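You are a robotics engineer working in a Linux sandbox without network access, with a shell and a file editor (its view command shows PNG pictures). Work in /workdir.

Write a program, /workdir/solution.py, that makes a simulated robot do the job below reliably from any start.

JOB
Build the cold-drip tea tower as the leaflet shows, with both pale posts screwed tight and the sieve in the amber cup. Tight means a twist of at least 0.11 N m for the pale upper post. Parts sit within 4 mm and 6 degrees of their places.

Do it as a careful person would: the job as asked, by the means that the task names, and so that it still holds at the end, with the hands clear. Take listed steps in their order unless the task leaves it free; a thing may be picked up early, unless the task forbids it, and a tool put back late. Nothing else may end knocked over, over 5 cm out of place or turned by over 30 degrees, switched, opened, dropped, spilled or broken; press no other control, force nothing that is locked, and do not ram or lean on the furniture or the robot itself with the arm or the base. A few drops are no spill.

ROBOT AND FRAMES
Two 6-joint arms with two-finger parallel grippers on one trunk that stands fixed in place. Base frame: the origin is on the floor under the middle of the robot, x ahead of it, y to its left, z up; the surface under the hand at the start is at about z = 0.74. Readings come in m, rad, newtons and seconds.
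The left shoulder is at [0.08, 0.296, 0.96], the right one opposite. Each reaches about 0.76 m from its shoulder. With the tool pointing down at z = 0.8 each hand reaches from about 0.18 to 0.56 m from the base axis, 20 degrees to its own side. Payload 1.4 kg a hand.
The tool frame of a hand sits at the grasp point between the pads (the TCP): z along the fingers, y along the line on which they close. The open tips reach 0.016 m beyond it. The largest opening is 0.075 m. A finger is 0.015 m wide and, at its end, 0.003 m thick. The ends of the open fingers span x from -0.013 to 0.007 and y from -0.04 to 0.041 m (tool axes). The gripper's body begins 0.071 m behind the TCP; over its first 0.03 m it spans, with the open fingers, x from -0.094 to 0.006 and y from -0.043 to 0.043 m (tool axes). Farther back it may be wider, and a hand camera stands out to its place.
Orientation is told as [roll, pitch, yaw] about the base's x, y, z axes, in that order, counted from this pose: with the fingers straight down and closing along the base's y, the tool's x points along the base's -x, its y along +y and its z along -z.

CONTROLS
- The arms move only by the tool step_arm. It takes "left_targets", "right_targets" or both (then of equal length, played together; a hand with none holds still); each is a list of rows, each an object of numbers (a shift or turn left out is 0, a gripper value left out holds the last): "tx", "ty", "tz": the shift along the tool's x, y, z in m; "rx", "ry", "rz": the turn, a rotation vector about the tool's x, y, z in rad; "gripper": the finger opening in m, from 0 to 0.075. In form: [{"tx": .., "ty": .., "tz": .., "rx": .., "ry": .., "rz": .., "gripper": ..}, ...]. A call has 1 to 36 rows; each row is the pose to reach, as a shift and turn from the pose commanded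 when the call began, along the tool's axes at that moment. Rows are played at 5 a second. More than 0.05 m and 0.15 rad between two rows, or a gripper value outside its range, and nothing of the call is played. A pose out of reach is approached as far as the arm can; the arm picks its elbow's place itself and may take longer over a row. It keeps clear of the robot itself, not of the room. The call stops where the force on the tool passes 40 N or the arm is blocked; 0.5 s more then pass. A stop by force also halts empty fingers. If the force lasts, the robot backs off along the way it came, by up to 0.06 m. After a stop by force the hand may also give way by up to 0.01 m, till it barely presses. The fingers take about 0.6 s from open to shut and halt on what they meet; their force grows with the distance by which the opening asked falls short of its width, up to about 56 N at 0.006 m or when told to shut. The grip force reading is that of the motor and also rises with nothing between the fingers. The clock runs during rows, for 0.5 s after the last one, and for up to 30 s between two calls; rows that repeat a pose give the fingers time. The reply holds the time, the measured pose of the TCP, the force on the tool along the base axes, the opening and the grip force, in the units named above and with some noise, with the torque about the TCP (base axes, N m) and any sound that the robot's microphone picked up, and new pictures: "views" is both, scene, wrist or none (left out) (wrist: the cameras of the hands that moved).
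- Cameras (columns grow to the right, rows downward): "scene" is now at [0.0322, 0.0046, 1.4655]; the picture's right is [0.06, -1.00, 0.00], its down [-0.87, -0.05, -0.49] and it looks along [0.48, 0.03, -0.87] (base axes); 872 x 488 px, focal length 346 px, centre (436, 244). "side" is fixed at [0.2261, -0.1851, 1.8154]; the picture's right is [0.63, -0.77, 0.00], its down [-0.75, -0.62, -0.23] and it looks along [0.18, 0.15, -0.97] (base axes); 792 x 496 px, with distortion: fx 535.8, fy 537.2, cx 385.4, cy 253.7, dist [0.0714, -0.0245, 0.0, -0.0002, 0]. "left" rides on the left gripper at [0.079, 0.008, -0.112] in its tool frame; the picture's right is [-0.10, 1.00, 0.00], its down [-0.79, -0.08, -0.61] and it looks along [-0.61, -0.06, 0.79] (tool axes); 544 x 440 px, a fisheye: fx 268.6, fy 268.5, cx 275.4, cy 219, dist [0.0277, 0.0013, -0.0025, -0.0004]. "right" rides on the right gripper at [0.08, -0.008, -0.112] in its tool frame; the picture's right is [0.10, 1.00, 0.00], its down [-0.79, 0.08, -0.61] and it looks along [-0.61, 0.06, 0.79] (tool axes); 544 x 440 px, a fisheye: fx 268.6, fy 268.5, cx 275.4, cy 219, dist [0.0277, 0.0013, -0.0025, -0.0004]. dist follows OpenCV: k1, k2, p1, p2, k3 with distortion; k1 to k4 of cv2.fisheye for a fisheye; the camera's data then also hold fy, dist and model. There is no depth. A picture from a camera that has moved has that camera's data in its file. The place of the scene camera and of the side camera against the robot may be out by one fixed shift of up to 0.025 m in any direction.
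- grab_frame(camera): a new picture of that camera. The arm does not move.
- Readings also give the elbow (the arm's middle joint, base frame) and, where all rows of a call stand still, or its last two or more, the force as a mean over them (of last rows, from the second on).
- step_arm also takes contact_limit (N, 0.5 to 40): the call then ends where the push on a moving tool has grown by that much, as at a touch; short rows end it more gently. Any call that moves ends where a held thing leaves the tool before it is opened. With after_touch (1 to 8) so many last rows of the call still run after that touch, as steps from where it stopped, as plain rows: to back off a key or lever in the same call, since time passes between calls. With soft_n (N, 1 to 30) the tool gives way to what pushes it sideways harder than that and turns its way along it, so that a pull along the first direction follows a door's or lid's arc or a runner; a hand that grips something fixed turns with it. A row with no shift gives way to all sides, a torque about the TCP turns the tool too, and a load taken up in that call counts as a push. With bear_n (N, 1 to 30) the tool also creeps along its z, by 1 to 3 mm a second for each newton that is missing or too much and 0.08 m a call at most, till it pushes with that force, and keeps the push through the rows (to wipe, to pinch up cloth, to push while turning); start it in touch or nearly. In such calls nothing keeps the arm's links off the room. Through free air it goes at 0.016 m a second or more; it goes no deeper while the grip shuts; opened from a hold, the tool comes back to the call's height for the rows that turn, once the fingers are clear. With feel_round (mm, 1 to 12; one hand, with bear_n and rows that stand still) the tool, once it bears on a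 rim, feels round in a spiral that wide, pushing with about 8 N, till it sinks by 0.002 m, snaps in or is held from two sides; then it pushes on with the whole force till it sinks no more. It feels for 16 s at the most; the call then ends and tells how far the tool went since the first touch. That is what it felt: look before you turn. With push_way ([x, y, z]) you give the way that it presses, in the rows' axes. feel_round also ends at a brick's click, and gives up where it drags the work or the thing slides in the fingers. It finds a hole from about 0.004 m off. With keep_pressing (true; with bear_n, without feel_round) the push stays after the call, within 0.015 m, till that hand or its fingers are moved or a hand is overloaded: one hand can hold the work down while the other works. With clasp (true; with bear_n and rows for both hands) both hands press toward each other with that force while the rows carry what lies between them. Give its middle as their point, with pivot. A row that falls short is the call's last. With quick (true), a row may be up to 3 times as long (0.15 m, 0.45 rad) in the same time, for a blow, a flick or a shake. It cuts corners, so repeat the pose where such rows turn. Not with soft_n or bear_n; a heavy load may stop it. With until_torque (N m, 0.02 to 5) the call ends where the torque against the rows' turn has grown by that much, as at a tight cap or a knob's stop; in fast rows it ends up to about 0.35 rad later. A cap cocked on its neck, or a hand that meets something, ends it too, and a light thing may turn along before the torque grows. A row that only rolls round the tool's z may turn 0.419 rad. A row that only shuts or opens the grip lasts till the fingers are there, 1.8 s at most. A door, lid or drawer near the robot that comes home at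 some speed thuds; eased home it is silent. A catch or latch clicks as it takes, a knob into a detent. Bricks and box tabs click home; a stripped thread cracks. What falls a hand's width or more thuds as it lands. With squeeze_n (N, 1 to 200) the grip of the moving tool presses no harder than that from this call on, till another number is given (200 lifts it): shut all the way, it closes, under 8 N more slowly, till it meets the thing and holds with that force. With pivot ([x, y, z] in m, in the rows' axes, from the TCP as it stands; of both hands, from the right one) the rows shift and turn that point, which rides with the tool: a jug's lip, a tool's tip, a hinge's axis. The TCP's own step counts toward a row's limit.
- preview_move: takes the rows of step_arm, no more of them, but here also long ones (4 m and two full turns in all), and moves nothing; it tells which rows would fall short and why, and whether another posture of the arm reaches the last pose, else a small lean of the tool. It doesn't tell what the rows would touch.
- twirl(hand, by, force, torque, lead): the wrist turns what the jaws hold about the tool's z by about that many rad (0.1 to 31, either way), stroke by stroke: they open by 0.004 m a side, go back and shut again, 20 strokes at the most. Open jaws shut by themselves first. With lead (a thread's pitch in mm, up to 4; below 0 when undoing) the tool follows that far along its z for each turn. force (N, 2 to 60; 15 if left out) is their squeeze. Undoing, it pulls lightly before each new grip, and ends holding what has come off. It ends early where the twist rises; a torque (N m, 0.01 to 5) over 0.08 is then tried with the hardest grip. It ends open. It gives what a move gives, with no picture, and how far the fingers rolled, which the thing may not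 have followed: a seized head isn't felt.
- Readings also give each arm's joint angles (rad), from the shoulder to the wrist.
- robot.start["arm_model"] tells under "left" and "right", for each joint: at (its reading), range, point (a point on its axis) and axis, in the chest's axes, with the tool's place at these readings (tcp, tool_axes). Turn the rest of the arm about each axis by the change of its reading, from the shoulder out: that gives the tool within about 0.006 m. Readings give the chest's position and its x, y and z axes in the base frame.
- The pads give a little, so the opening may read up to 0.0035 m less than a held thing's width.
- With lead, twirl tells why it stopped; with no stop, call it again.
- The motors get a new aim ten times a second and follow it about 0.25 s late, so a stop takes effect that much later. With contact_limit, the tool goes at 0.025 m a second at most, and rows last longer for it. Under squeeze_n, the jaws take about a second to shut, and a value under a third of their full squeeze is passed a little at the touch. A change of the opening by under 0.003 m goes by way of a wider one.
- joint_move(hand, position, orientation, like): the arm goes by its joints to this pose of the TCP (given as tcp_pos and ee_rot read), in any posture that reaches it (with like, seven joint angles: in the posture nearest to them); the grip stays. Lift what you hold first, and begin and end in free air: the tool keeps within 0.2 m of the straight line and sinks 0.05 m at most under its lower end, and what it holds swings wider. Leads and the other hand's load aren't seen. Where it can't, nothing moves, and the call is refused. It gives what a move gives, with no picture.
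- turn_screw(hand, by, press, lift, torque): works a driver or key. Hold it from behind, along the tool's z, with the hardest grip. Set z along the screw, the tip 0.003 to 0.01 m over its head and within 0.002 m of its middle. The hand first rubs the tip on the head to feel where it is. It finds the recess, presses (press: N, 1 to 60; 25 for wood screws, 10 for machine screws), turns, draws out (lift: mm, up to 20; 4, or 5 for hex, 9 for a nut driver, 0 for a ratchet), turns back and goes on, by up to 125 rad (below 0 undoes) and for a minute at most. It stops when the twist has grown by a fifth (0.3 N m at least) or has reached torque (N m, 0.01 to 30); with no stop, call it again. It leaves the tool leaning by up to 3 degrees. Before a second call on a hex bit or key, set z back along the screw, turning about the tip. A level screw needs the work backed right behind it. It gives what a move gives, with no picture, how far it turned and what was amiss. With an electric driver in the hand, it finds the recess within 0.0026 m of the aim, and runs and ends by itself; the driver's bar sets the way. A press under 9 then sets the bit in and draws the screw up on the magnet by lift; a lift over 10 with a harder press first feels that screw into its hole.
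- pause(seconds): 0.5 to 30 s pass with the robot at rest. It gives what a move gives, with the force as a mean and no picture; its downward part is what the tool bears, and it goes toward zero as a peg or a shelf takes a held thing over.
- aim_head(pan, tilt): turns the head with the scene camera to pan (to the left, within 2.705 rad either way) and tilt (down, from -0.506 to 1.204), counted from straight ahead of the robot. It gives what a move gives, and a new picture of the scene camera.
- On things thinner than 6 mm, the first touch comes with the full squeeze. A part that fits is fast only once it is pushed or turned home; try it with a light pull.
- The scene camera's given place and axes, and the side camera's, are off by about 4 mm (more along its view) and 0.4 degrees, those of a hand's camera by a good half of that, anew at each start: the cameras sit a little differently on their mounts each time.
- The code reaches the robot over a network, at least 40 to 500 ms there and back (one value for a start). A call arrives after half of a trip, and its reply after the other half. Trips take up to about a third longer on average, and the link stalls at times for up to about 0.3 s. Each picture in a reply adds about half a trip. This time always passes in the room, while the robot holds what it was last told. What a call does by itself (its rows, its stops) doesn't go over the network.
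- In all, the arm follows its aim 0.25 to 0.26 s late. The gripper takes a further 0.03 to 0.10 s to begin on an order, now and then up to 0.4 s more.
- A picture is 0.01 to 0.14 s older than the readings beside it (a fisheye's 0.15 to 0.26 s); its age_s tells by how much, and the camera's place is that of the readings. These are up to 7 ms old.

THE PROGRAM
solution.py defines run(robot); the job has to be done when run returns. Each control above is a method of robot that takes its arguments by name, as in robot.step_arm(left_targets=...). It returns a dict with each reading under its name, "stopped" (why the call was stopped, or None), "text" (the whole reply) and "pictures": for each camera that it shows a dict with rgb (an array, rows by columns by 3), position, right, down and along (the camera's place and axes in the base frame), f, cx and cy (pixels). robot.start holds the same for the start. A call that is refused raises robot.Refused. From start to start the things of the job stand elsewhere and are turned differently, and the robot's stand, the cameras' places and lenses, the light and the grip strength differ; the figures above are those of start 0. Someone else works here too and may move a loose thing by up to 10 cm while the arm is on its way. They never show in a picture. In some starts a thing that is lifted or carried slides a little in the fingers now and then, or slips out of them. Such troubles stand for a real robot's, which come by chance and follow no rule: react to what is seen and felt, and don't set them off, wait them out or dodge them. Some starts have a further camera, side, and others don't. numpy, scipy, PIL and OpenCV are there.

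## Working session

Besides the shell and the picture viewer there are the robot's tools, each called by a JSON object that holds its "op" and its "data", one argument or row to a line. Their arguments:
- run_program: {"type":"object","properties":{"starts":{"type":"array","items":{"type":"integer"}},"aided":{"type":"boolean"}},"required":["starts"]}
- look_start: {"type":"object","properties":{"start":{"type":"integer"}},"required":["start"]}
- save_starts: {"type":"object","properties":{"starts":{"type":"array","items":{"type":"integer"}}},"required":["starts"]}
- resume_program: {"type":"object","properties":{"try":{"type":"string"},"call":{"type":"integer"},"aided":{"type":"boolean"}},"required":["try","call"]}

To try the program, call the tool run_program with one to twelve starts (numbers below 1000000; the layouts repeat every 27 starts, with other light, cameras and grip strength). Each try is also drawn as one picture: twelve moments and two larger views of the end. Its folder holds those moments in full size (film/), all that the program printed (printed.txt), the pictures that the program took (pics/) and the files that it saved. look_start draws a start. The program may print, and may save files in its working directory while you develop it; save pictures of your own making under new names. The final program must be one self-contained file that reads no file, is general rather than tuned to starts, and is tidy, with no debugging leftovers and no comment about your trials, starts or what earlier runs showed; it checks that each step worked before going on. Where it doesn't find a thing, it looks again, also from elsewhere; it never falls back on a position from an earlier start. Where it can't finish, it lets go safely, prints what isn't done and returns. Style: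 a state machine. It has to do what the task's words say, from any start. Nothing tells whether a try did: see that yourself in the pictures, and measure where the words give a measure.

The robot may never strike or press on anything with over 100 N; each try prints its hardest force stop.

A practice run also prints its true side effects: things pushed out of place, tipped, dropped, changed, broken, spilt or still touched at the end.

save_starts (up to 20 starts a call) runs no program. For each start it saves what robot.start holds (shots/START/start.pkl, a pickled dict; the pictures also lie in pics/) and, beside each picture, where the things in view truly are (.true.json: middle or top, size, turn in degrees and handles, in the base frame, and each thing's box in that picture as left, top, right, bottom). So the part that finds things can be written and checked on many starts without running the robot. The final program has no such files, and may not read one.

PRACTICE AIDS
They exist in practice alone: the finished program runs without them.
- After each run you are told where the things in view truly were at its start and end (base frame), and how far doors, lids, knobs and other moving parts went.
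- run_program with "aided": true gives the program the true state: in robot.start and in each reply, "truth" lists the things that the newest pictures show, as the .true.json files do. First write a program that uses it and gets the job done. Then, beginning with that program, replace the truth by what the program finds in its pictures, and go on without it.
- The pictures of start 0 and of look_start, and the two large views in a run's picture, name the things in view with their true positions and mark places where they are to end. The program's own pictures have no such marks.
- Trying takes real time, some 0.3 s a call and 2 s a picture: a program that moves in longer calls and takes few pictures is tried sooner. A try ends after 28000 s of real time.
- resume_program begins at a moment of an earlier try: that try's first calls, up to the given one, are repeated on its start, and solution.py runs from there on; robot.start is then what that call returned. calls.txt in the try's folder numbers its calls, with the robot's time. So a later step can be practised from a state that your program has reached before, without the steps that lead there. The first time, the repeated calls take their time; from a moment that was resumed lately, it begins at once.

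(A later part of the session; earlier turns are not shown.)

```bash
cd /workdir; cat mod/a_geometry.py mod/b_shapes.py
```

```text
import collections
import functools
import itertools

import cv2
import numpy as np
from scipy.sparse.csgraph import dijkstra
from scipy.spatial.distance import cdist
from scipy.spatial.transform import Rotation

# ---------------------------------------------------------------- poses and kinematics

TABLE = 0.74
MM, DEG = 0.001, np.pi / 180
SIDE = {"left": 1.0, "right": -1.0}
DOWN = np.diag([-1.0, 1.0, -1.0])
UP = np.array([0.0, 0.0, 1.0])
UPPER_ARM, FOREARM, FOREARM_BEND = 0.264, np.hypot(0.245, 0.06), np.arctan2(0.06, 0.245)
JOINT_AXES = (2, 1, 1, 1, 0, 2)
JOINT_LOW = np.array([-1.9, -1.45, 0.25, -1.49, -1.49, -2.01])
JOINT_HIGH = np.array([1.9, 2.0, 2.95, 1.49, 1.49, 2.01])
RANDOM = np.random.default_rng(0)


def norm(v):
    return np.sqrt((v * v).sum(-1))


def unit(v):
    v = np.asarray(v, float)
    return v / (norm(v)[..., None] + 1e-12)


def pose(R, p):
    R, p = np.asarray(R, float), np.asarray(p, float)
    T = np.zeros(np.broadcast_shapes(R.shape[:-2], p.shape[:-1]) + (4, 4))
    T[..., :3, :3], T[..., :3, 3], T[..., 3, 3] = R, p, 1
    return T


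def turn(axis, angle):
    """The pose that turns about a coordinate axis (0, 1 or 2)."""
    angle = np.asarray(angle, float)
    T = np.zeros(angle.shape + (4, 4))
    i, j = (axis + 1) % 3, (axis + 2) % 3
    T[..., axis, axis] = T[..., 3, 3] = 1
    T[..., i, i] = T[..., j, j] = np.cos(angle)
    T[..., j, i], T[..., i, j] = np.sin(angle), -np.sin(angle)
    return T


def shift(x=0.0, y=0.0, z=0.0):
    return pose(np.eye(3), np.stack(np.broadcast_arrays(x, y, z), -1))


def inv(T):
    Rt = np.swapaxes(T[..., :3, :3], -1, -2)
    return pose(Rt, -(Rt @ T[..., :3, 3:])[..., 0])


def apply(T, points):
    """Points (n, 3) under one pose or a stack of poses."""
    return points @ np.swapaxes(T[..., :3, :3], -1, -2) + T[..., None, :3, 3]


def twist(v):
    """The pose with shift v[:3] and rotation vector v[3:]."""
    return pose(Rotation.from_rotvec(v[..., 3:]).as_matrix(), v[..., :3])


def between(A, B):
    """Shift and rotation vector from pose A to pose B, in A's axes."""
    D = inv(A) @ B
    return np.concatenate([D[..., :3, 3], Rotation.from_matrix(D[..., :3, :3]).as_rotvec()], -1)


def nudge(T, v):
    """T shifted by v[:3] and turned by v[3:] about its own origin, both in the outer axes."""
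    return pose(twist(v)[..., :3, :3] @ T[:3, :3], T[:3, 3] + v[..., :3])


def adjoint(R, p):
    """Maps a twist given in axes R at point p to the outer axes and origin."""
    A = np.zeros((6, 6))
    A[:3, :3] = A[3:, 3:] = R
    A[:3, 3:] = np.cross(p, R.T).T
    return A


def lean(T):
    """The angle between a pose's z axis and the vertical."""
    return np.arccos(np.clip(T[..., 2, 2], -1, 1))


def heading(T):
    return np.arctan2(T[..., 1, 0], T[..., 0, 0])


def upright(T):
    return shift(*T[:3, 3]) @ turn(2, heading(T))


def wrap(angle, period=2 * np.pi):
    return (angle + period / 2) % period - period / 2


def tool_pose(point, azimuth=0.0, tilt=0.0, spin=0.0):
    """The tool at a point, leaning by tilt from straight down so that it points along azimuth."""
    return pose(np.eye(3), point) @ turn(2, azimuth) @ turn(1, -tilt) @ turn(2, spin) @ pose(DOWN, np.zeros(3))


def shoulder(side):
    return np.array([0.06, 0.3 * SIDE[side], 0.96])


def links(side, q):
    """The frames of the six links and of the tool for joint angles q."""
    offsets = (shoulder(side), (0.02, 0, 0), (0, 0, UPPER_ARM), (0.245, 0, 0.06), (0, 0, -0.074), (0, 0, 0))
    angles = q - np.array([0, 0, np.pi / 2, np.pi / 2, 0, 0])
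    T, frames = np.eye(4), []
    for k in range(6):
        T = T @ shift(*offsets[k]) @ turn(JOINT_AXES[k], angles[..., k])
        frames.append(T)
    return frames + [T @ pose(DOWN, (-0.044, 0, -0.1663))]


def joints(side, T):
    """Joint angles for tool poses, with NaN where a pose is out of reach."""
    R = T[..., :3, :3]
    wrist = T[..., :3, 3] + R @ np.array([-0.044, 0, -0.1663]) - shoulder(side)
    swing = np.arctan2(wrist[..., 1], wrist[..., 0])
    M = turn(2, -swing)[..., :3, :3] @ R @ DOWN
    pitch = np.arctan2(M[..., 0, 2], M[..., 2, 2])
    r = np.hypot(wrist[..., 0], wrist[..., 1]) + 0.074 * np.sin(pitch) - 0.02
    z = wrist[..., 2] + 0.074 * np.cos(pitch)
    c = (r * r + z * z - UPPER_ARM ** 2 - FOREARM ** 2) / (2 * UPPER_ARM * FOREARM)
    bend = np.arccos(np.where(abs(c) <= 1, c, np.nan))
    lift = np.arctan2(r, z) - np.arctan2(FOREARM * np.sin(bend), UPPER_ARM + FOREARM * np.cos(bend))
    elbow = bend + FOREARM_BEND
    return np.stack([swing, lift, elbow, pitch - lift - elbow + np.pi, -np.arcsin(np.clip(M[..., 1, 2], -1, 1)),
                     np.arctan2(M[..., 1, 0], M[..., 1, 1])], -1)


def joint_room(q):
    """The least angle left to a joint's end or to the stretched elbow; negative out of reach."""
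    room = np.minimum((q - JOINT_LOW).min(-1), (JOINT_HIGH - q).min(-1))
    return np.nan_to_num(np.minimum(room, 0.5 * (q[..., 2] - FOREARM_BEND - 0.3)), nan=-1.0)
from a_geometry import *

# ---------------------------------------------------------------- the shapes of things

# How red, green and blue usually change from the inside of an outline to its outside.
NEUTRAL, DARK, HOLLOW = (0, 0, 0), (1, 1, 1), (-1, -1, -1)
BLUE, AMBER, BRASS, WHITE = (1, 0, -0.3), (-0.2, 0.6, 0.8), (-0.5, -0.6, 0.7), (0, -0.3, -1)
# Colours against the table's, as logarithms of brightness, red to green and blue to green; then their tolerances.
COLOURS = {
    "walnut": (-0.65, 0.05, 0.21, 0.5, 0.09, 0.1),
    "maple": (-0.1, 0.0, 0.02, 0.4, 0.06, 0.08),
    "amber": (-0.8, 0.42, -0.3, 0.45, 0.2, 0.25),
    "blue": (-0.4, -0.57, 0.72, 0.4, 0.17, 0.2),
    "glass": (0.1, -0.22, 0.28, 0.25, 0.1, 0.11),
    "white": (0.45, -0.25, 0.39, 0.25, 0.06, 0.07),
    "black": (-0.8, -0.22, 0.37, 0.45, 0.1, 0.12),
}


class Shape:
    """A rigid body as solids (for clearance and hiding) and edges (for matching), all in mm."""

    def __init__(self, name, tone=NEUTRAL, opaque=True, spacing=2.0, tilts=(0,)):
        """tilts lists how the body may lean when it is at rest, in degrees."""
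        self.name, self.tone, self.opaque, self.spacing = name, tone, opaque, spacing
        self.tilts, self.fold = np.array(tilts) * DEG, 1
        self.solids = np.zeros((0, 8))
        self.curves = np.zeros((0, 17))
        self.walls, self.marks = [], []

    def paint(self, colour, xs, ys, zs):
        """Adds a grid of points that show in a colour; the last colour is that of the outline."""
        self.marks.append((colour, np.array(list(itertools.product(xs, ys, zs))) * MM))
        return self

    def solid(self, z0, z1, r=0.0, hole=None, half=(0, 0), at=(0, 0)):
        """Adds an upright prism: a rectangle widened by r, with a round hole if given."""
        row = [*at, (z0 + z1) / 2, *half, (z1 - z0) / 2, r, hole or -1e3]
        self.solids = np.vstack([self.solids, np.array(row) * MM])
        centre, reach = self.solids[:, :3], self.solids[:, 3:6] + self.solids[:, 6:7] * [1, 1, 0]
        self.low, self.high = (centre - reach).min(0), (centre + reach).max(0)
        self.middle, self.radius = (self.low + self.high) / 2, norm(self.high - self.low) / 2
        return self

    def curve(self, points, along, faces, outline=1.0, crease=0.0, tone=None, keep=None):
        """Adds an edge between two faces, with its weights as an outline and as a crease."""
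        columns = [points * MM, along, *faces, unit(self.tone if tone is None else tone), [outline, crease]]
        rows = np.hstack([np.broadcast_to(c, (len(points), np.shape(c)[-1])) for c in columns])
        self.curves = np.vstack([self.curves, rows if keep is None else rows[keep(points)]])

    def line(self, a, b, faces, **looks):
        a, b = np.array(a, float), np.array(b, float)
        n = max(2, int(norm(b - a) / self.spacing))
        self.curve(a + (np.arange(n)[:, None] + 0.5) / n * (b - a), unit(b - a), faces, **looks)

    def lathe(self, profile, sides=0, half=(0, 0), at=(0, 0), ribs=0.0, **looks):
        """Adds the edges of a profile of (radius, height, crease weight), swept round or with flat sides.

        The profile has the material on its left; its first and last corner get no edge of their own.
        """
        corners = np.array([c[:2] for c in profile], float)
        steps = unit(np.diff(corners, axis=0))
        normals = np.c_[steps[:, 1], -steps[:, 0]]
        centre = np.array([*at, 0.0])

        def outward(angle, radial=1.0, up=0.0):
            return np.stack(np.broadcast_arrays(radial * np.cos(angle), radial * np.sin(angle), up), -1)

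        def corner(k, r, z):
            angle = (k + 0.5) * 2 * np.pi / sides
            return centre + outward(angle, r / np.cos(np.pi / sides), z) + np.sign(outward(angle)) * [*half, 0]

        for i in range(1, len(profile) - 1):
            r, z, crease = profile[i]
            convex = steps[i - 1, 0] * steps[i, 1] >= steps[i - 1, 1] * steps[i, 0]
            weights = dict(looks, outline=float(convex), crease=crease)
            for k in range(sides):
                faces = [outward(k * 2 * np.pi / sides, *n) for n in normals[i - 1:i + 1]]
                self.line(corner(k - 1, r, z), corner(k, r, z), faces, **weights)
            if not sides:
                angle = np.linspace(0, 2 * np.pi, max(12, int(2 * np.pi * r / self.spacing)), endpoint=False)
                faces = [outward(angle, *n) for n in normals[i - 1:i + 1]]
                self.curve(centre + outward(angle, r, z), outward(angle + np.pi / 2), faces, **weights)
        for a, b, n in zip(corners, corners[1:], normals):
            if n[0] < 0.3 or b[1] - a[1] < 2.5:
                continue
            for k in range(sides):
                faces = [outward(j * 2 * np.pi / sides, *n) for j in (k, k + 1)]
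                self.line(corner(k, *a), corner(k, *b), faces, crease=ribs, **looks)
            if not sides:
                self.walls.append((centre * MM, a * MM, b * MM, unit(looks.get("tone", self.tone))))
        return self

    def distance(self, points):
        """The signed distance of points (in the shape's frame) from its solids."""
        x, y, z = points[..., 0], points[..., 1], points[..., 2]
        least = np.full(x.shape, np.inf)
        for cx, cy, cz, hx, hy, hz, r, hole in self.solids:
            dx, dy, dz = abs(x - cx) - hx, abs(y - cy) - hy, abs(z - cz) - hz
            flat = np.hypot(np.maximum(dx, 0), np.maximum(dy, 0)) + np.minimum(np.maximum(dx, dy), 0) - r
            if hole > 0:
                flat = np.maximum(flat, hole - np.hypot(x - cx, y - cy))
            least = np.minimum(least, np.hypot(np.maximum(flat, 0), np.maximum(dz, 0))
                               + np.minimum(np.maximum(flat, dz), 0))
        return least

    def spheres(self):
        """Spheres (centre and radius) that stand in for the shape while it is carried."""
        axes = [np.arange(a + 2 * MM, b, 2 * MM) for a, b in zip(self.low, self.high)]
        points = np.stack(np.meshgrid(*axes), -1).reshape(-1, 3)
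        depth = -self.distance(points)
        points, depth, balls = points[depth > 0], depth[depth > 0], []
        while len(points):
            k = depth.argmax()
            balls.append((*points[k], depth[k] + MM))
            far = norm(points - points[k]) > depth[k] + 8 * MM
            points, depth = points[far], depth[far]
        return np.array(balls)

    def edges(self, eye):
        """The edge points that face an eye: rows of point, tangent, outward way, tone, weight, is outline."""
        c = self.curves
        sight = unit(eye - c[:, :3])
        first, second = (c[:, 6:9] * sight).sum(1), (c[:, 9:12] * sight).sum(1)
        outline = first * second <= 0
        weight = np.where(outline, c[:, 15], c[:, 16] * np.where(first > 0, 1.0, 0.0 if self.opaque else 0.5))
        weight = weight * (abs((c[:, 3:6] * sight).sum(1)) < 0.97)
        rows = [np.c_[c[:, :6], c[:, 6:9] + c[:, 9:12], c[:, 12:15] * outline[:, None], weight, outline]]
        for centre, a, b, tone in self.walls:
            offset = eye - centre
            touch = (a[0] + (b[0] - a[0]) / (b[1] - a[1]) * (eye[2] - a[1])) / (norm(offset[:2]) + 1e-9)
            if abs(touch) < 0.97:
                n = max(2, int(norm(b - a) / (self.spacing * MM)))
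                r, z = (a + (np.arange(n)[:, None] + 0.5) / n * (b - a)).T
                for angle in np.arctan2(offset[1], offset[0]) + np.arccos(touch) * np.array([-1, 1]):
                    out = np.array([np.cos(angle), np.sin(angle), 0])
                    rest = np.r_[unit((b[0] - a[0]) * out + (b[1] - a[1]) * UP), out, tone, 1.0, 1.0]
                    rows.append(np.c_[centre + r[:, None] * out + z[:, None] * UP, np.tile(rest, (n, 1))])
        rows = np.vstack(rows)
        return rows[rows[:, 12] > 0]


class Finger(Shape):
    """A finger in the tool's axes, with its pad at y = 0 and its back toward +y."""

    ALONG = np.array([-71, -55, -40, -20, -13, 0, 14.5]) * MM
    REAR = np.array([-94, -90, -61, -35, -27, -15, -4]) * MM
    BACK = np.array([24, 24, 18, 9.6, 6.7, 4.4, 2.2]) * MM
    FRONT = 0.0075

    def __init__(self):
        super().__init__("finger", DARK, opaque=False)
        self.solid(-71, 15, half=(51, 12.5), at=(-43.5, 12))
        self.line((7.5, 21.3, -48), (7.5, 6.7, -13), ((1, 0, 0), (-1, 0.01, 0)))
        self.line((7.5, 6.7, -13), (7.5, 2.3, 12), ((1, 0, 0), (-1, 0.01, 0)))
        self.line((7.5, 0.6, 13.3), (7.5, 1.5, 13.3), ((1, 0, 0), (0, 0, 1)), outline=2.0)
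        self.line((-34.5, 0.9, -20), (-14.5, -0.8, 0), ((0, -1, 0), (0, 0.99, 0)))
        self.line((-14.5, -0.8, 0), (-5, -0.5, 12), ((0, -1, 0), (0, 0.99, 0)))

    def distance(self, points):
        x, y, z = points[..., 0], points[..., 1], points[..., 2]
        return np.max([x - self.FRONT, 0.7 * (np.interp(z, self.ALONG, self.REAR) - x), -y,
                       y - np.interp(z, self.ALONG, self.BACK), z - self.ALONG[-1], self.ALONG[0] - z], 0)

    def spheres(self):
        balls = []
        for z in np.array([13.5, 9, 4, -2, -9, -17, -26, -37, -49, -61]) * MM:
            r = max(np.interp(z, self.ALONG, self.BACK) / 2, 2 * MM)
            front, rear = self.FRONT - r, np.interp(z, self.ALONG, self.REAR) + r
            balls += [(x, r, z, r) for x in np.linspace(rear, front, int((front - rear) / (r + 5 * MM)) + 2)]
        return np.array(balls)


FINGER = Finger()
# Spheres on the arm, by the index of the frame that carries them (6 is the tool).
ARM_BALLS = {
    1: [(0, 0, z, 48) for z in (130, 200, 264)],
    2: [(x, 0, 60, 44) for x in (0, 60, 120, 180, 245)],
    3: [(0, 0, -35, 38), (0, 0, -74, 38), (55, 0, -74, 38)],
    6: [(x, y, -84, 17) for x in (-78, -55, -32, -9) for y in (-30, 0, 30)]
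       + [(-44, 0, -108, 33), (-44, 0, -136, 33), (5, 0, -112, 10), (28, 0, -112, 10), (52, 0, -112, 10)],
}
CAMERA_BALL = (86, 8, -120, 26)
PLATE = Shape("robot").solid(775, 893, half=(135, 420), at=(30, 0)).solid(0, 893, half=(100, 200))
PLATE.solid(893, 1500, 35, at=(-50, 0)).solid(893, 975, 52, at=(60, 300)).solid(893, 975, 52, at=(60, -300))
```

```bash
cd /workdir; cat mod/b_parts.py mod/c_belief.py
```

```text
from b_shapes import *

# ---------------------------------------------------------------- the parts of the tower and what stands around

WAYS = 24
SPAN = 62


def grips(width, heights, depths=(0,), x=0, azimuths=(0,), tilts=range(0, 136, 15)):
    """Manners of gripping across an upright axis at x: the tool's pose and the width between the pads.

    The axis crosses the pads at the given height, and by the given depth beyond the grasp point.
    """
    return [(tool_pose((x * MM, 0, z * MM), azimuth * DEG, tilt * DEG, spin) @ shift(-depth * MM / 3, 0, -depth * MM),
             width * MM)
            for z, depth, azimuth, tilt, spin in itertools.product(heights, depths, azimuths, tilts, (0, np.pi))
            if tilt or not spin]


def part(shape, manners, flats=WAYS, fold=WAYS, squeeze=25):
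    """Makes a shape a part: it can be gripped from so many ways round, and fits its place in fold ways."""
    rounds = turn(2, np.arange(WAYS) * 2 * np.pi / WAYS)
    shape.grasps, shape.widths = np.array([rounds @ T for T, _ in manners]), np.array([w for _, w in manners])
    shape.fold, shape.squeeze = fold, squeeze
    shape.ways = np.arange(WAYS) % (WAYS // flats) == 0
    return shape


def make_plinth():
    shape = Shape("plinth", DARK, spacing=3).solid(0, 25, half=(85.5, 52.4)).solid(0, 5, half=(87, 54.5))
    shape.solid(25, 30, 32.3, hole=29.5)
    shape.lathe([(0, 5), (0, 25.1, 0.3), (-9, 25.1)], 4, (85.5, 52.4))
    shape.lathe([(-9, 0), (0, 0, 0), (0, 2)], 4, (86, 54.1))
    shape.lathe([(32.3, 28), (32.3, 29.8, 0), (29.5, 29.8)], tone=BRASS)
    shape.lathe([(31, 25.1), (32.3, 25.1, 0), (32.3, 27)], tone=BRASS)
    shape.lathe([(32.3, 29.9), (29.5, 29.9, 0), (29.5, 25)], tone=BRASS)
    for x in (-SPAN, SPAN):
        shape.lathe([(9.5, 25.1), (7.5, 25.1, 0.5), (7.5, 9)], 4, at=(x, 0), tone=HOLLOW)
    return shape.paint("walnut", (-76, -45, -15, 15, 45, 76), (-43, -17, 17, 43), [25])


def make_beaker():
    shape = Shape("beaker", opaque=False, tilts=(0, 90)).solid(0, 58, 27.2, hole=25.2).solid(0, 3, 27.2)
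    shape.lathe([(0, 0), (26.8, 0, 0.3), (27.2, 43.3, 0.8), (27.2, 51.3, 0.8), (27.2, 57.8, 0.3), (25.2, 57.8, 0.3),
                 (25.2, 3)])
    shape.paint("glass", (-14, 14), (-14, 14), (12, 28, 44))
    return part(shape, grips(54, (32, 44)))


def make_cup():
    shape = Shape("amber cup", AMBER, False, tilts=(0, 90, 78)).solid(22, 60, 26.7, hole=23.9).solid(0, 24, 20.7)
    shape.lathe([(0, 0), (16.5, 0, 0), (20.7, 6, 0), (20.7, 21.8, 0), (26.7, 21.8, 0), (26.7, 49.7, 0.6),
                 (26.7, 55.8, 0.6), (26.7, 59.7, 0.4), (23.9, 59.7, 0.4), (23.9, 22)])
    shape.paint("amber", (-12, 12), (-12, 12), (12, 30, 48))
    return part(shape, grips(53, (38, 47), (0, 6)))


def make_flask():
    shape = Shape("blue flask", BLUE, False, tilts=(0, 90, 70, 50, 30))
    shape.solid(23.5, 72.6, 28.8, hole=25.8).solid(9.3, 26, 20.8).solid(0, 10, 4)
    shape.lathe([(0, 9.3), (17.2, 9.3, 0), (20.8, 13.6, 0), (20.8, 23.3, 0), (28.8, 23.3, 0), (28.8, 60.5, 0.6),
                 (28.8, 66.6, 0.6), (28.8, 72.5, 0.4), (25.8, 72.5, 0.4), (25.8, 24)])
    shape.paint("blue", (-13, 13), (-13, 13), (20, 40, 60))
    return part(shape, grips(57.5, (42, 54)))


def make_lid():
    shape = Shape("lid", tilts=(0, 142, 180)).solid(0, 6.6, 25).solid(6.6, 11, 28.9).solid(11, 27.6, 9.3)
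    shape.lathe([(0, 0), (24.5, 0, 0), (25, 6.6, 0), (28.9, 6.6, 0.5), (28.9, 10.7, 0.6), (9, 12.6, 0.6),
                 (9.4, 26.3, 0.3), (7.9, 27.5, 0), (0, 27.5)])
    shape.paint("maple", (-15, 0, 15), (-15, 0, 15), [10])
    return part(shape, grips(18.5, (21, 23), (5, 8)))


def make_sieve():
    shape = Shape("sieve", tilts=(0, 109)).solid(0, 3.5, 22.7).solid(3.5, 34.3, 2.9).solid(34.3, 49.5, 7)
    shape.lathe([(0, 0), (22.6, 0, 0.5), (22.6, 3.5, 0.6), (2.9, 3.5, 0), (2.9, 34.3)])
    shape.lathe([(2.9, 34.3), (7, 34.3, 0), (7, 48.7, 0), (0, 48.7)], tone=DARK)
    shape.paint("black", (-2, 2), (-2, 2), (39, 45)).paint("white", (-12, 12), (-12, 12), [2])
    return part(shape, grips(14, (43,), (3, 7)))


def make_dark_post():
    shape = Shape("dark post", DARK, tilts=(0, 90)).solid(0, 16, half=(7, 7))
    shape.solid(16, 96.3, 10.5).solid(96.3, 121, 3.8)
    shape.lathe([(0, 0), (7, 0, 0.2), (7, 16)], 4, ribs=0.2)
    shape.lathe([(7, 16), (10.5, 16, 0.2), (10.5, 96.3, 0.3), (0, 96.3)], 8, ribs=0.2)
    shape.lathe([(10.5, 96.3), (3.65, 96.3, 0.6), (3.65, 118.6, 0), (2.5, 120.3, 0), (0, 120.3)], tone=NEUTRAL)
    shape.paint("walnut", (-4, 4), (-4, 4), (28, 48, 68, 88))
    return part(shape, grips(21, (60, 80)), 8, 4, 40)


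def make_pale_post():
    shape = Shape("pale post", tilts=(0, 90)).solid(0, 77.6, 10.6).solid(77.6, 94, 3.8)
    shape.lathe([(0, 0), (11, 0, 0.5), (11, 13.6, 0.8), (11, 14.6)], tone=BRASS)
    shape.lathe([(10.5, 13.6), (10.5, 77.5, 0.4), (0, 77.5)], 8, ribs=0.3)
    shape.lathe([(10.5, 77.5), (3.8, 77.5, 0.6), (3.8, 90.5, 0), (2.6, 93.1, 0), (0, 93.1)], tone=BRASS)
    shape.paint("maple", (-4, 4), (-4, 4), (24, 46, 68))
    return part(shape, grips(21, (42, 60)), 8, WAYS, 40)


def make_yoke():
    def off_bar(points):
        return (abs(points[:, 1]) > 12.4) | (abs(points[:, 0]) > SPAN)

    shape = Shape("yoke", DARK).solid(0, 11.6, 29.9, hole=21.9)
    shape.lathe([(22, 0), (29.9, 0, 0.3), (29.9, 11.5, 0.3), (22, 11.5)], keep=off_bar)
    shape.lathe([(30, 11.5), (21.9, 11.5, 0.3), (21.9, 0, 0.3), (30, 0)])
    for k in (-1, 1):
        end = (k * SPAN, 0)
        shape.solid(0, 11.6, 14.4, hole=4.9, at=end).solid(0, 11.6, half=(14, 11.9), at=(k * 39, 0))
        shape.lathe([(5, 0), (14.4, 0, 0.3), (14.4, 11.5, 0.3), (5, 11.5)], at=end, keep=off_bar)
        shape.lathe([(14, 11.5), (4.9, 11.5, 0.6), (4.9, 0, 0.6), (14, 0)], at=end, tone=NEUTRAL)
        for y, (z, up) in itertools.product((-1, 1), ((0.3, -1), (11.2, 1))):
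            shape.line((k * 29, y * 11.85, z), (k * 52, y * 11.85, z), ((0, y, 0), (0, 0, up)), crease=0.3)
    tilts = (0, 15, 30, 38, 45)
    manners = grips(59.5, (8, 9.5), (9,), 0, range(-50, 51, 10), tilts)
    manners += [m for x in (-SPAN, SPAN) for m in grips(28.7, (8, 9.5), (9,), x, range(-30, 31, 10), tilts)]
    shape.paint("walnut", (-70, -52, -42, -32, 32, 42, 52, 70), (-7, 7), [9]).paint("walnut", (-9, 9), (-24, 24), [9])
    return part(shape, manners, 2, 2, 50)


def make_board():
    shape = Shape("board", WHITE, spacing=5).solid(0, 7.5, half=(135, 100))
    for k in (-1, 1):
        shape.solid(0, 10.6, half=(2, 99), at=(k * 132.2, 0)).solid(0, 10.6, half=(134, 2), at=(0, k * 97))
    shape.paint("white", (-122, -60, 0, 60, 122), (-87, -30, 30, 87), [8])
    return shape.lathe([(-9, 0), (0, 0, 0), (0, 10.6, 0), (-4, 10.6)], 4, (134.2, 99.1))


def make_rack():
    shape = Shape("rack", spacing=3).solid(8, 26, half=(49.7, 17.8), at=(-65, 65))
    return shape.lathe([(0, 8), (0, 25.7, 1), (-9, 25.7)], 4, (49.7, 17.8), (-65, 65))


def make_stand():
    shape = Shape("stand").solid(8, 19.5, 22.1, hole=8.8, at=(87.5, 47.2))
    return shape.lathe([(22.1, 8), (22.1, 19.1, 1), (8.8, 19.1, 1), (8.8, 8)], at=(87.5, 47.2))


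def make_leaflet(top=53):
    shape = Shape("leaflet", opaque=False, spacing=8)
    for k in range(8):
        front = -96 + (top + 96) * k / 8
        shape.solid(33 * k, 33 * (k + 1), half=(210, (96 - front) / 2), at=(0, (96 + front) / 2))
    corners = np.array([(-210, -96, 4), (210, -96, 4), (210, top, 265), (-210, top, 265)])
    face = unit((0, -261, top + 96))
    for a, b in zip(corners, np.roll(corners, -1, 0)):
        out = unit(np.cross(b - a, face))
        shape.line(a, b, (0.02 * out + face, 0.02 * out - face), tone=WHITE)
    for colour, xs, z in (("walnut", (118, 132, 180, 194), 22), ("walnut", (118, 132, 180, 194), 50),
                          ("white", (-200, -112, -8, 95), 15), ("white", (-200, -112, -8, 95, 200), 110),
                          ("white", (130, 165, 200), 250)):
        shape.paint(colour, xs, [-96 + (top + 96) * z / 265], [z])
    return shape


PLINTH, BEAKER, CUP, FLASK, LID, SIEVE = make_plinth(), make_beaker(), make_cup(), make_flask(), make_lid(), make_sieve()
DARK_POST, PALE_POST, YOKE = make_dark_post(), make_pale_post(), make_yoke()
BOARD, RACK, STAND, LEAFLET = make_board(), make_rack(), make_stand(), make_leaflet()

# A step puts a part on the plinth or on the parts of earlier steps, at x and z (mm) in their frame.
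# The part enters that deep (mm) into what holds it.
Step = collections.namedtuple("Step", "name shape on x z entry")
STEPS = (
    Step("beaker", BEAKER, ("plinth",), 0, 26, 5),
    Step("first dark post", DARK_POST, ("plinth",), SPAN, 9.5, 16.5),
    Step("second dark post", DARK_POST, ("plinth",), -SPAN, 9.5, 16.5),
    Step("lower yoke", YOKE, ("first dark post", "second dark post"), 0, 96.3, 25),
    Step("first pale post", PALE_POST, ("first dark post",), 0, 113.5, 8),
    Step("second pale post", PALE_POST, ("second dark post",), 0, 113.5, 8),
    Step("amber cup", CUP, ("lower yoke",), 0, -10, 22),
    Step("sieve", SIEVE, ("amber cup",), 0, 26.3, 34),
    Step("upper yoke", YOKE, ("first pale post", "second pale post"), 0, 77.6, 16),
    Step("blue flask", FLASK, ("upper yoke",), 0, -11.5, 23),
    Step("lid", LID, ("blue flask",), 0, 66, 7),
)
from b_parts import *

# ---------------------------------------------------------------- what the program believes


class Belief:
    """A joint Gaussian over the corrections of all things, hands and cameras."""

    def __init__(self):
        self.mean, self.cov = np.zeros(0), np.zeros((0, 0))

    def add(self, sigmas):
        n, k = len(self.mean), len(sigmas)
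        self.mean, self.cov = np.pad(self.mean, (0, k)), np.pad(self.cov, (0, k))
        self.reset(slice(n, n + k), np.diag(np.square(sigmas)))
        return slice(n, n + k)

    def reset(self, slot, cov):
        self.mean[slot], self.cov[slot], self.cov[:, slot] = 0, 0, 0
        self.cov[slot, slot] = cov

    def fade(self, slot, keep, sigmas):
        """Lets a part of the state drift toward zero mean and these sigmas."""
        self.mean[slot] *= keep
        self.cov[slot] *= keep[:, None]
        self.cov[:, slot] *= keep
        self.cov[slot, slot] += np.diag((1 - keep ** 2) * sigmas ** 2)


def unsure(shifts, turns):
    """The covariance of a pose that is unsure by these mm and degrees along and about its axes."""
    return np.diag(np.square(np.r_[np.array(shifts) * MM, np.array(turns) * DEG]) + 1e-12)


def spread(across, height, tilt, yaw):
    return unsure((across, across, height), (tilt, tilt, yaw))


class Body:
    """A rigid thing or a camera: a pose in its parent's frame (or the room's) with an unsure correction."""

    def __init__(self, belief, name, shape=None):
        self.belief, self.name, self.shape = belief, name, shape
        self.slot = belief.add(np.zeros(6))
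        self.base, self.parent = None, None

    def put(self, T, cov, parent=None, frame=None):
        """Sets the pose in the room anew; from now on the body moves with its parent."""
        self.base, self.parent = (inv(parent.world()) @ T if parent else T), parent
        self.belief.reset(self.slot, 0)
        self.loosen(cov, frame)
        return self

    def loosen(self, cov, frame=None):
        """Makes the pose less sure, by a covariance in the given frame or in the room's axes."""
        frame = shift(*self.world()[:3, 3]) if frame is None else frame
        A = np.linalg.solve(self.own_motion(), adjoint(frame[:3, :3], frame[:3, 3]))
        self.belief.cov[self.slot, self.slot] += A @ cov @ A.T

    def known(self):
        return self.base is not None and (not isinstance(self.parent, Body) or self.parent.known())

    def local(self):
        return nudge(self.base, self.belief.mean[self.slot])

    def world(self):
        return self.parent.world() @ self.local() if self.parent else self.local()

    def own_motion(self):
        return adjoint(self.parent.world()[:3, :3] if self.parent else np.eye(3), self.world()[:3, 3])

    def motion(self):
        """How the body's twist in the room depends on the state."""
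        A = self.parent.motion() if self.parent else np.zeros((6, len(self.belief.mean)))
        A[:, self.slot] += self.own_motion()
        return A


class Hand:
    """An arm's readings and how its true joints differ from them: by offsets, by sag and by play."""

    OFFSET = np.array([1.2, 1.0, 1.0, 1.5, 1.5, 3.5]) * DEG
    SAG, SAG_SIGMA = np.array([0.07, 0.15, 0.3]) * DEG, np.array([0.04, 0.12, 0.4]) * DEG
    PLAY = np.array([0.15, 0.12, 0.15, 0.4, 0.4, 0.25]) * DEG
    MASSES = ((1, (0, 0, 0.132), 1.47), (2, (0.12, 0, 0.05), 0.98), (3, (0, 0, -0.05), 0.47),
              (4, (0, 0, -0.02), 0.4), (5, (0, 0, -0.08), 0.7))

    def __init__(self, belief, side, reply):
        self.belief, self.side, self.held = belief, side, None
        self.offset, self.sag, self.play = belief.add(self.OFFSET), belief.add(self.SAG_SIGMA), belief.add(self.PLAY)
        self.note(reply)
        self.seen_at, self.command = self.q, self.read
        mount = inv(self.read) @ picture_pose(reply["pictures"][side])
        self.pads = [Body(belief, "finger", FINGER) for _ in range(2)]
        self.camera = Body(belief, side).put(self.world() @ mount, spread(2.5, 2.5, 0.3, 0.3), self)

    def note(self, reply):
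        rotation = Rotation.from_euler("xyz", reply[self.side + "_ee_rot"]).as_matrix()
        self.read = pose(rotation @ DOWN, reply[self.side + "_tcp_pos"])
        self.q = joints(self.side, self.read)
        self.gap = reply[self.side + "_finger_gap"]
        self.force, self.torque = np.array(reply[self.side + "_wrist_force"]), np.array(reply[self.side + "_ft_torque"])

    def drift(self):
        """The play in the joints changes as they move."""
        self.belief.fade(self.play, 0.97 * np.exp(-abs(self.q - self.seen_at) / 0.1), self.PLAY)
        self.seen_at = self.q

    def loads(self, q):
        """The torques of the arm's weight on its three pitching joints."""
        frames = links(self.side, q)
        torques = np.zeros(q.shape[:-1] + (3,))
        for j, (k, centre, mass) in itertools.product((1, 2, 3), self.MASSES):
            if k >= j:
                lever = apply(frames[k], np.array([centre]))[..., 0, :] - frames[j][..., :3, 3]
                torques[..., j - 1] += 9.81 * mass * (lever * frames[0][..., :3, 0]).sum(-1)
        return torques

    def error(self, q):
        mean = self.belief.mean
        error = np.zeros(q.shape) + mean[self.offset] + mean[self.play]
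        error[..., 1:4] += (self.SAG + mean[self.sag]) * self.loads(q)
        return error

    def true_q(self):
        return self.q + self.error(self.q)

    def world(self):
        return links(self.side, self.true_q())[-1]

    def reading(self, q):
        """The joint readings at which the true joints are at q."""
        return q - self.error(q - self.error(q))

    def motion(self):
        frames = links(self.side, self.true_q())
        axes = np.array([frame[:3, axis] for frame, axis in zip(frames, JOINT_AXES)])
        J = np.c_[np.cross([frame[:3, 3] for frame in frames[:6]], axes), axes].T
        A = np.zeros((6, len(self.belief.mean)))
        A[:, self.offset], A[:, self.play], A[:, self.sag] = J, J, J[:, 1:4] * self.loads(self.q)
        return A

    def finger_poses(self):
        T = self.world()
        return [T @ np.diag([1.0, k, 1.0, 1.0]) @ shift(y=self.gap / 2) for k in (1, -1)]

    def balls(self, q, gap=None):
        """Centres and radii of spheres on the arm at true joints q; the fingers' too if a gap is given."""
        frames = links(self.side, q)
        groups = [(k, np.array(balls) * MM) for k, balls in ARM_BALLS.items()]
        groups.append((6, np.array([CAMERA_BALL]) * [1, SIDE[self.side], 1, 1] * MM))
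        if gap is not None:
            groups += [(6, (FINGER.spheres + [0, gap / 2, 0, 0]) * [1, k, 1, 1]) for k in (1, -1)]
        return (np.concatenate([apply(frames[k], balls[:, :3]) for k, balls in groups], -2),
                np.concatenate([balls[:, 3] for _, balls in groups]))


def picture_pose(picture):
    u, _, v = np.linalg.svd(np.c_[picture["right"], picture["down"], picture["along"]])
    return pose(u @ v, picture["position"])
```

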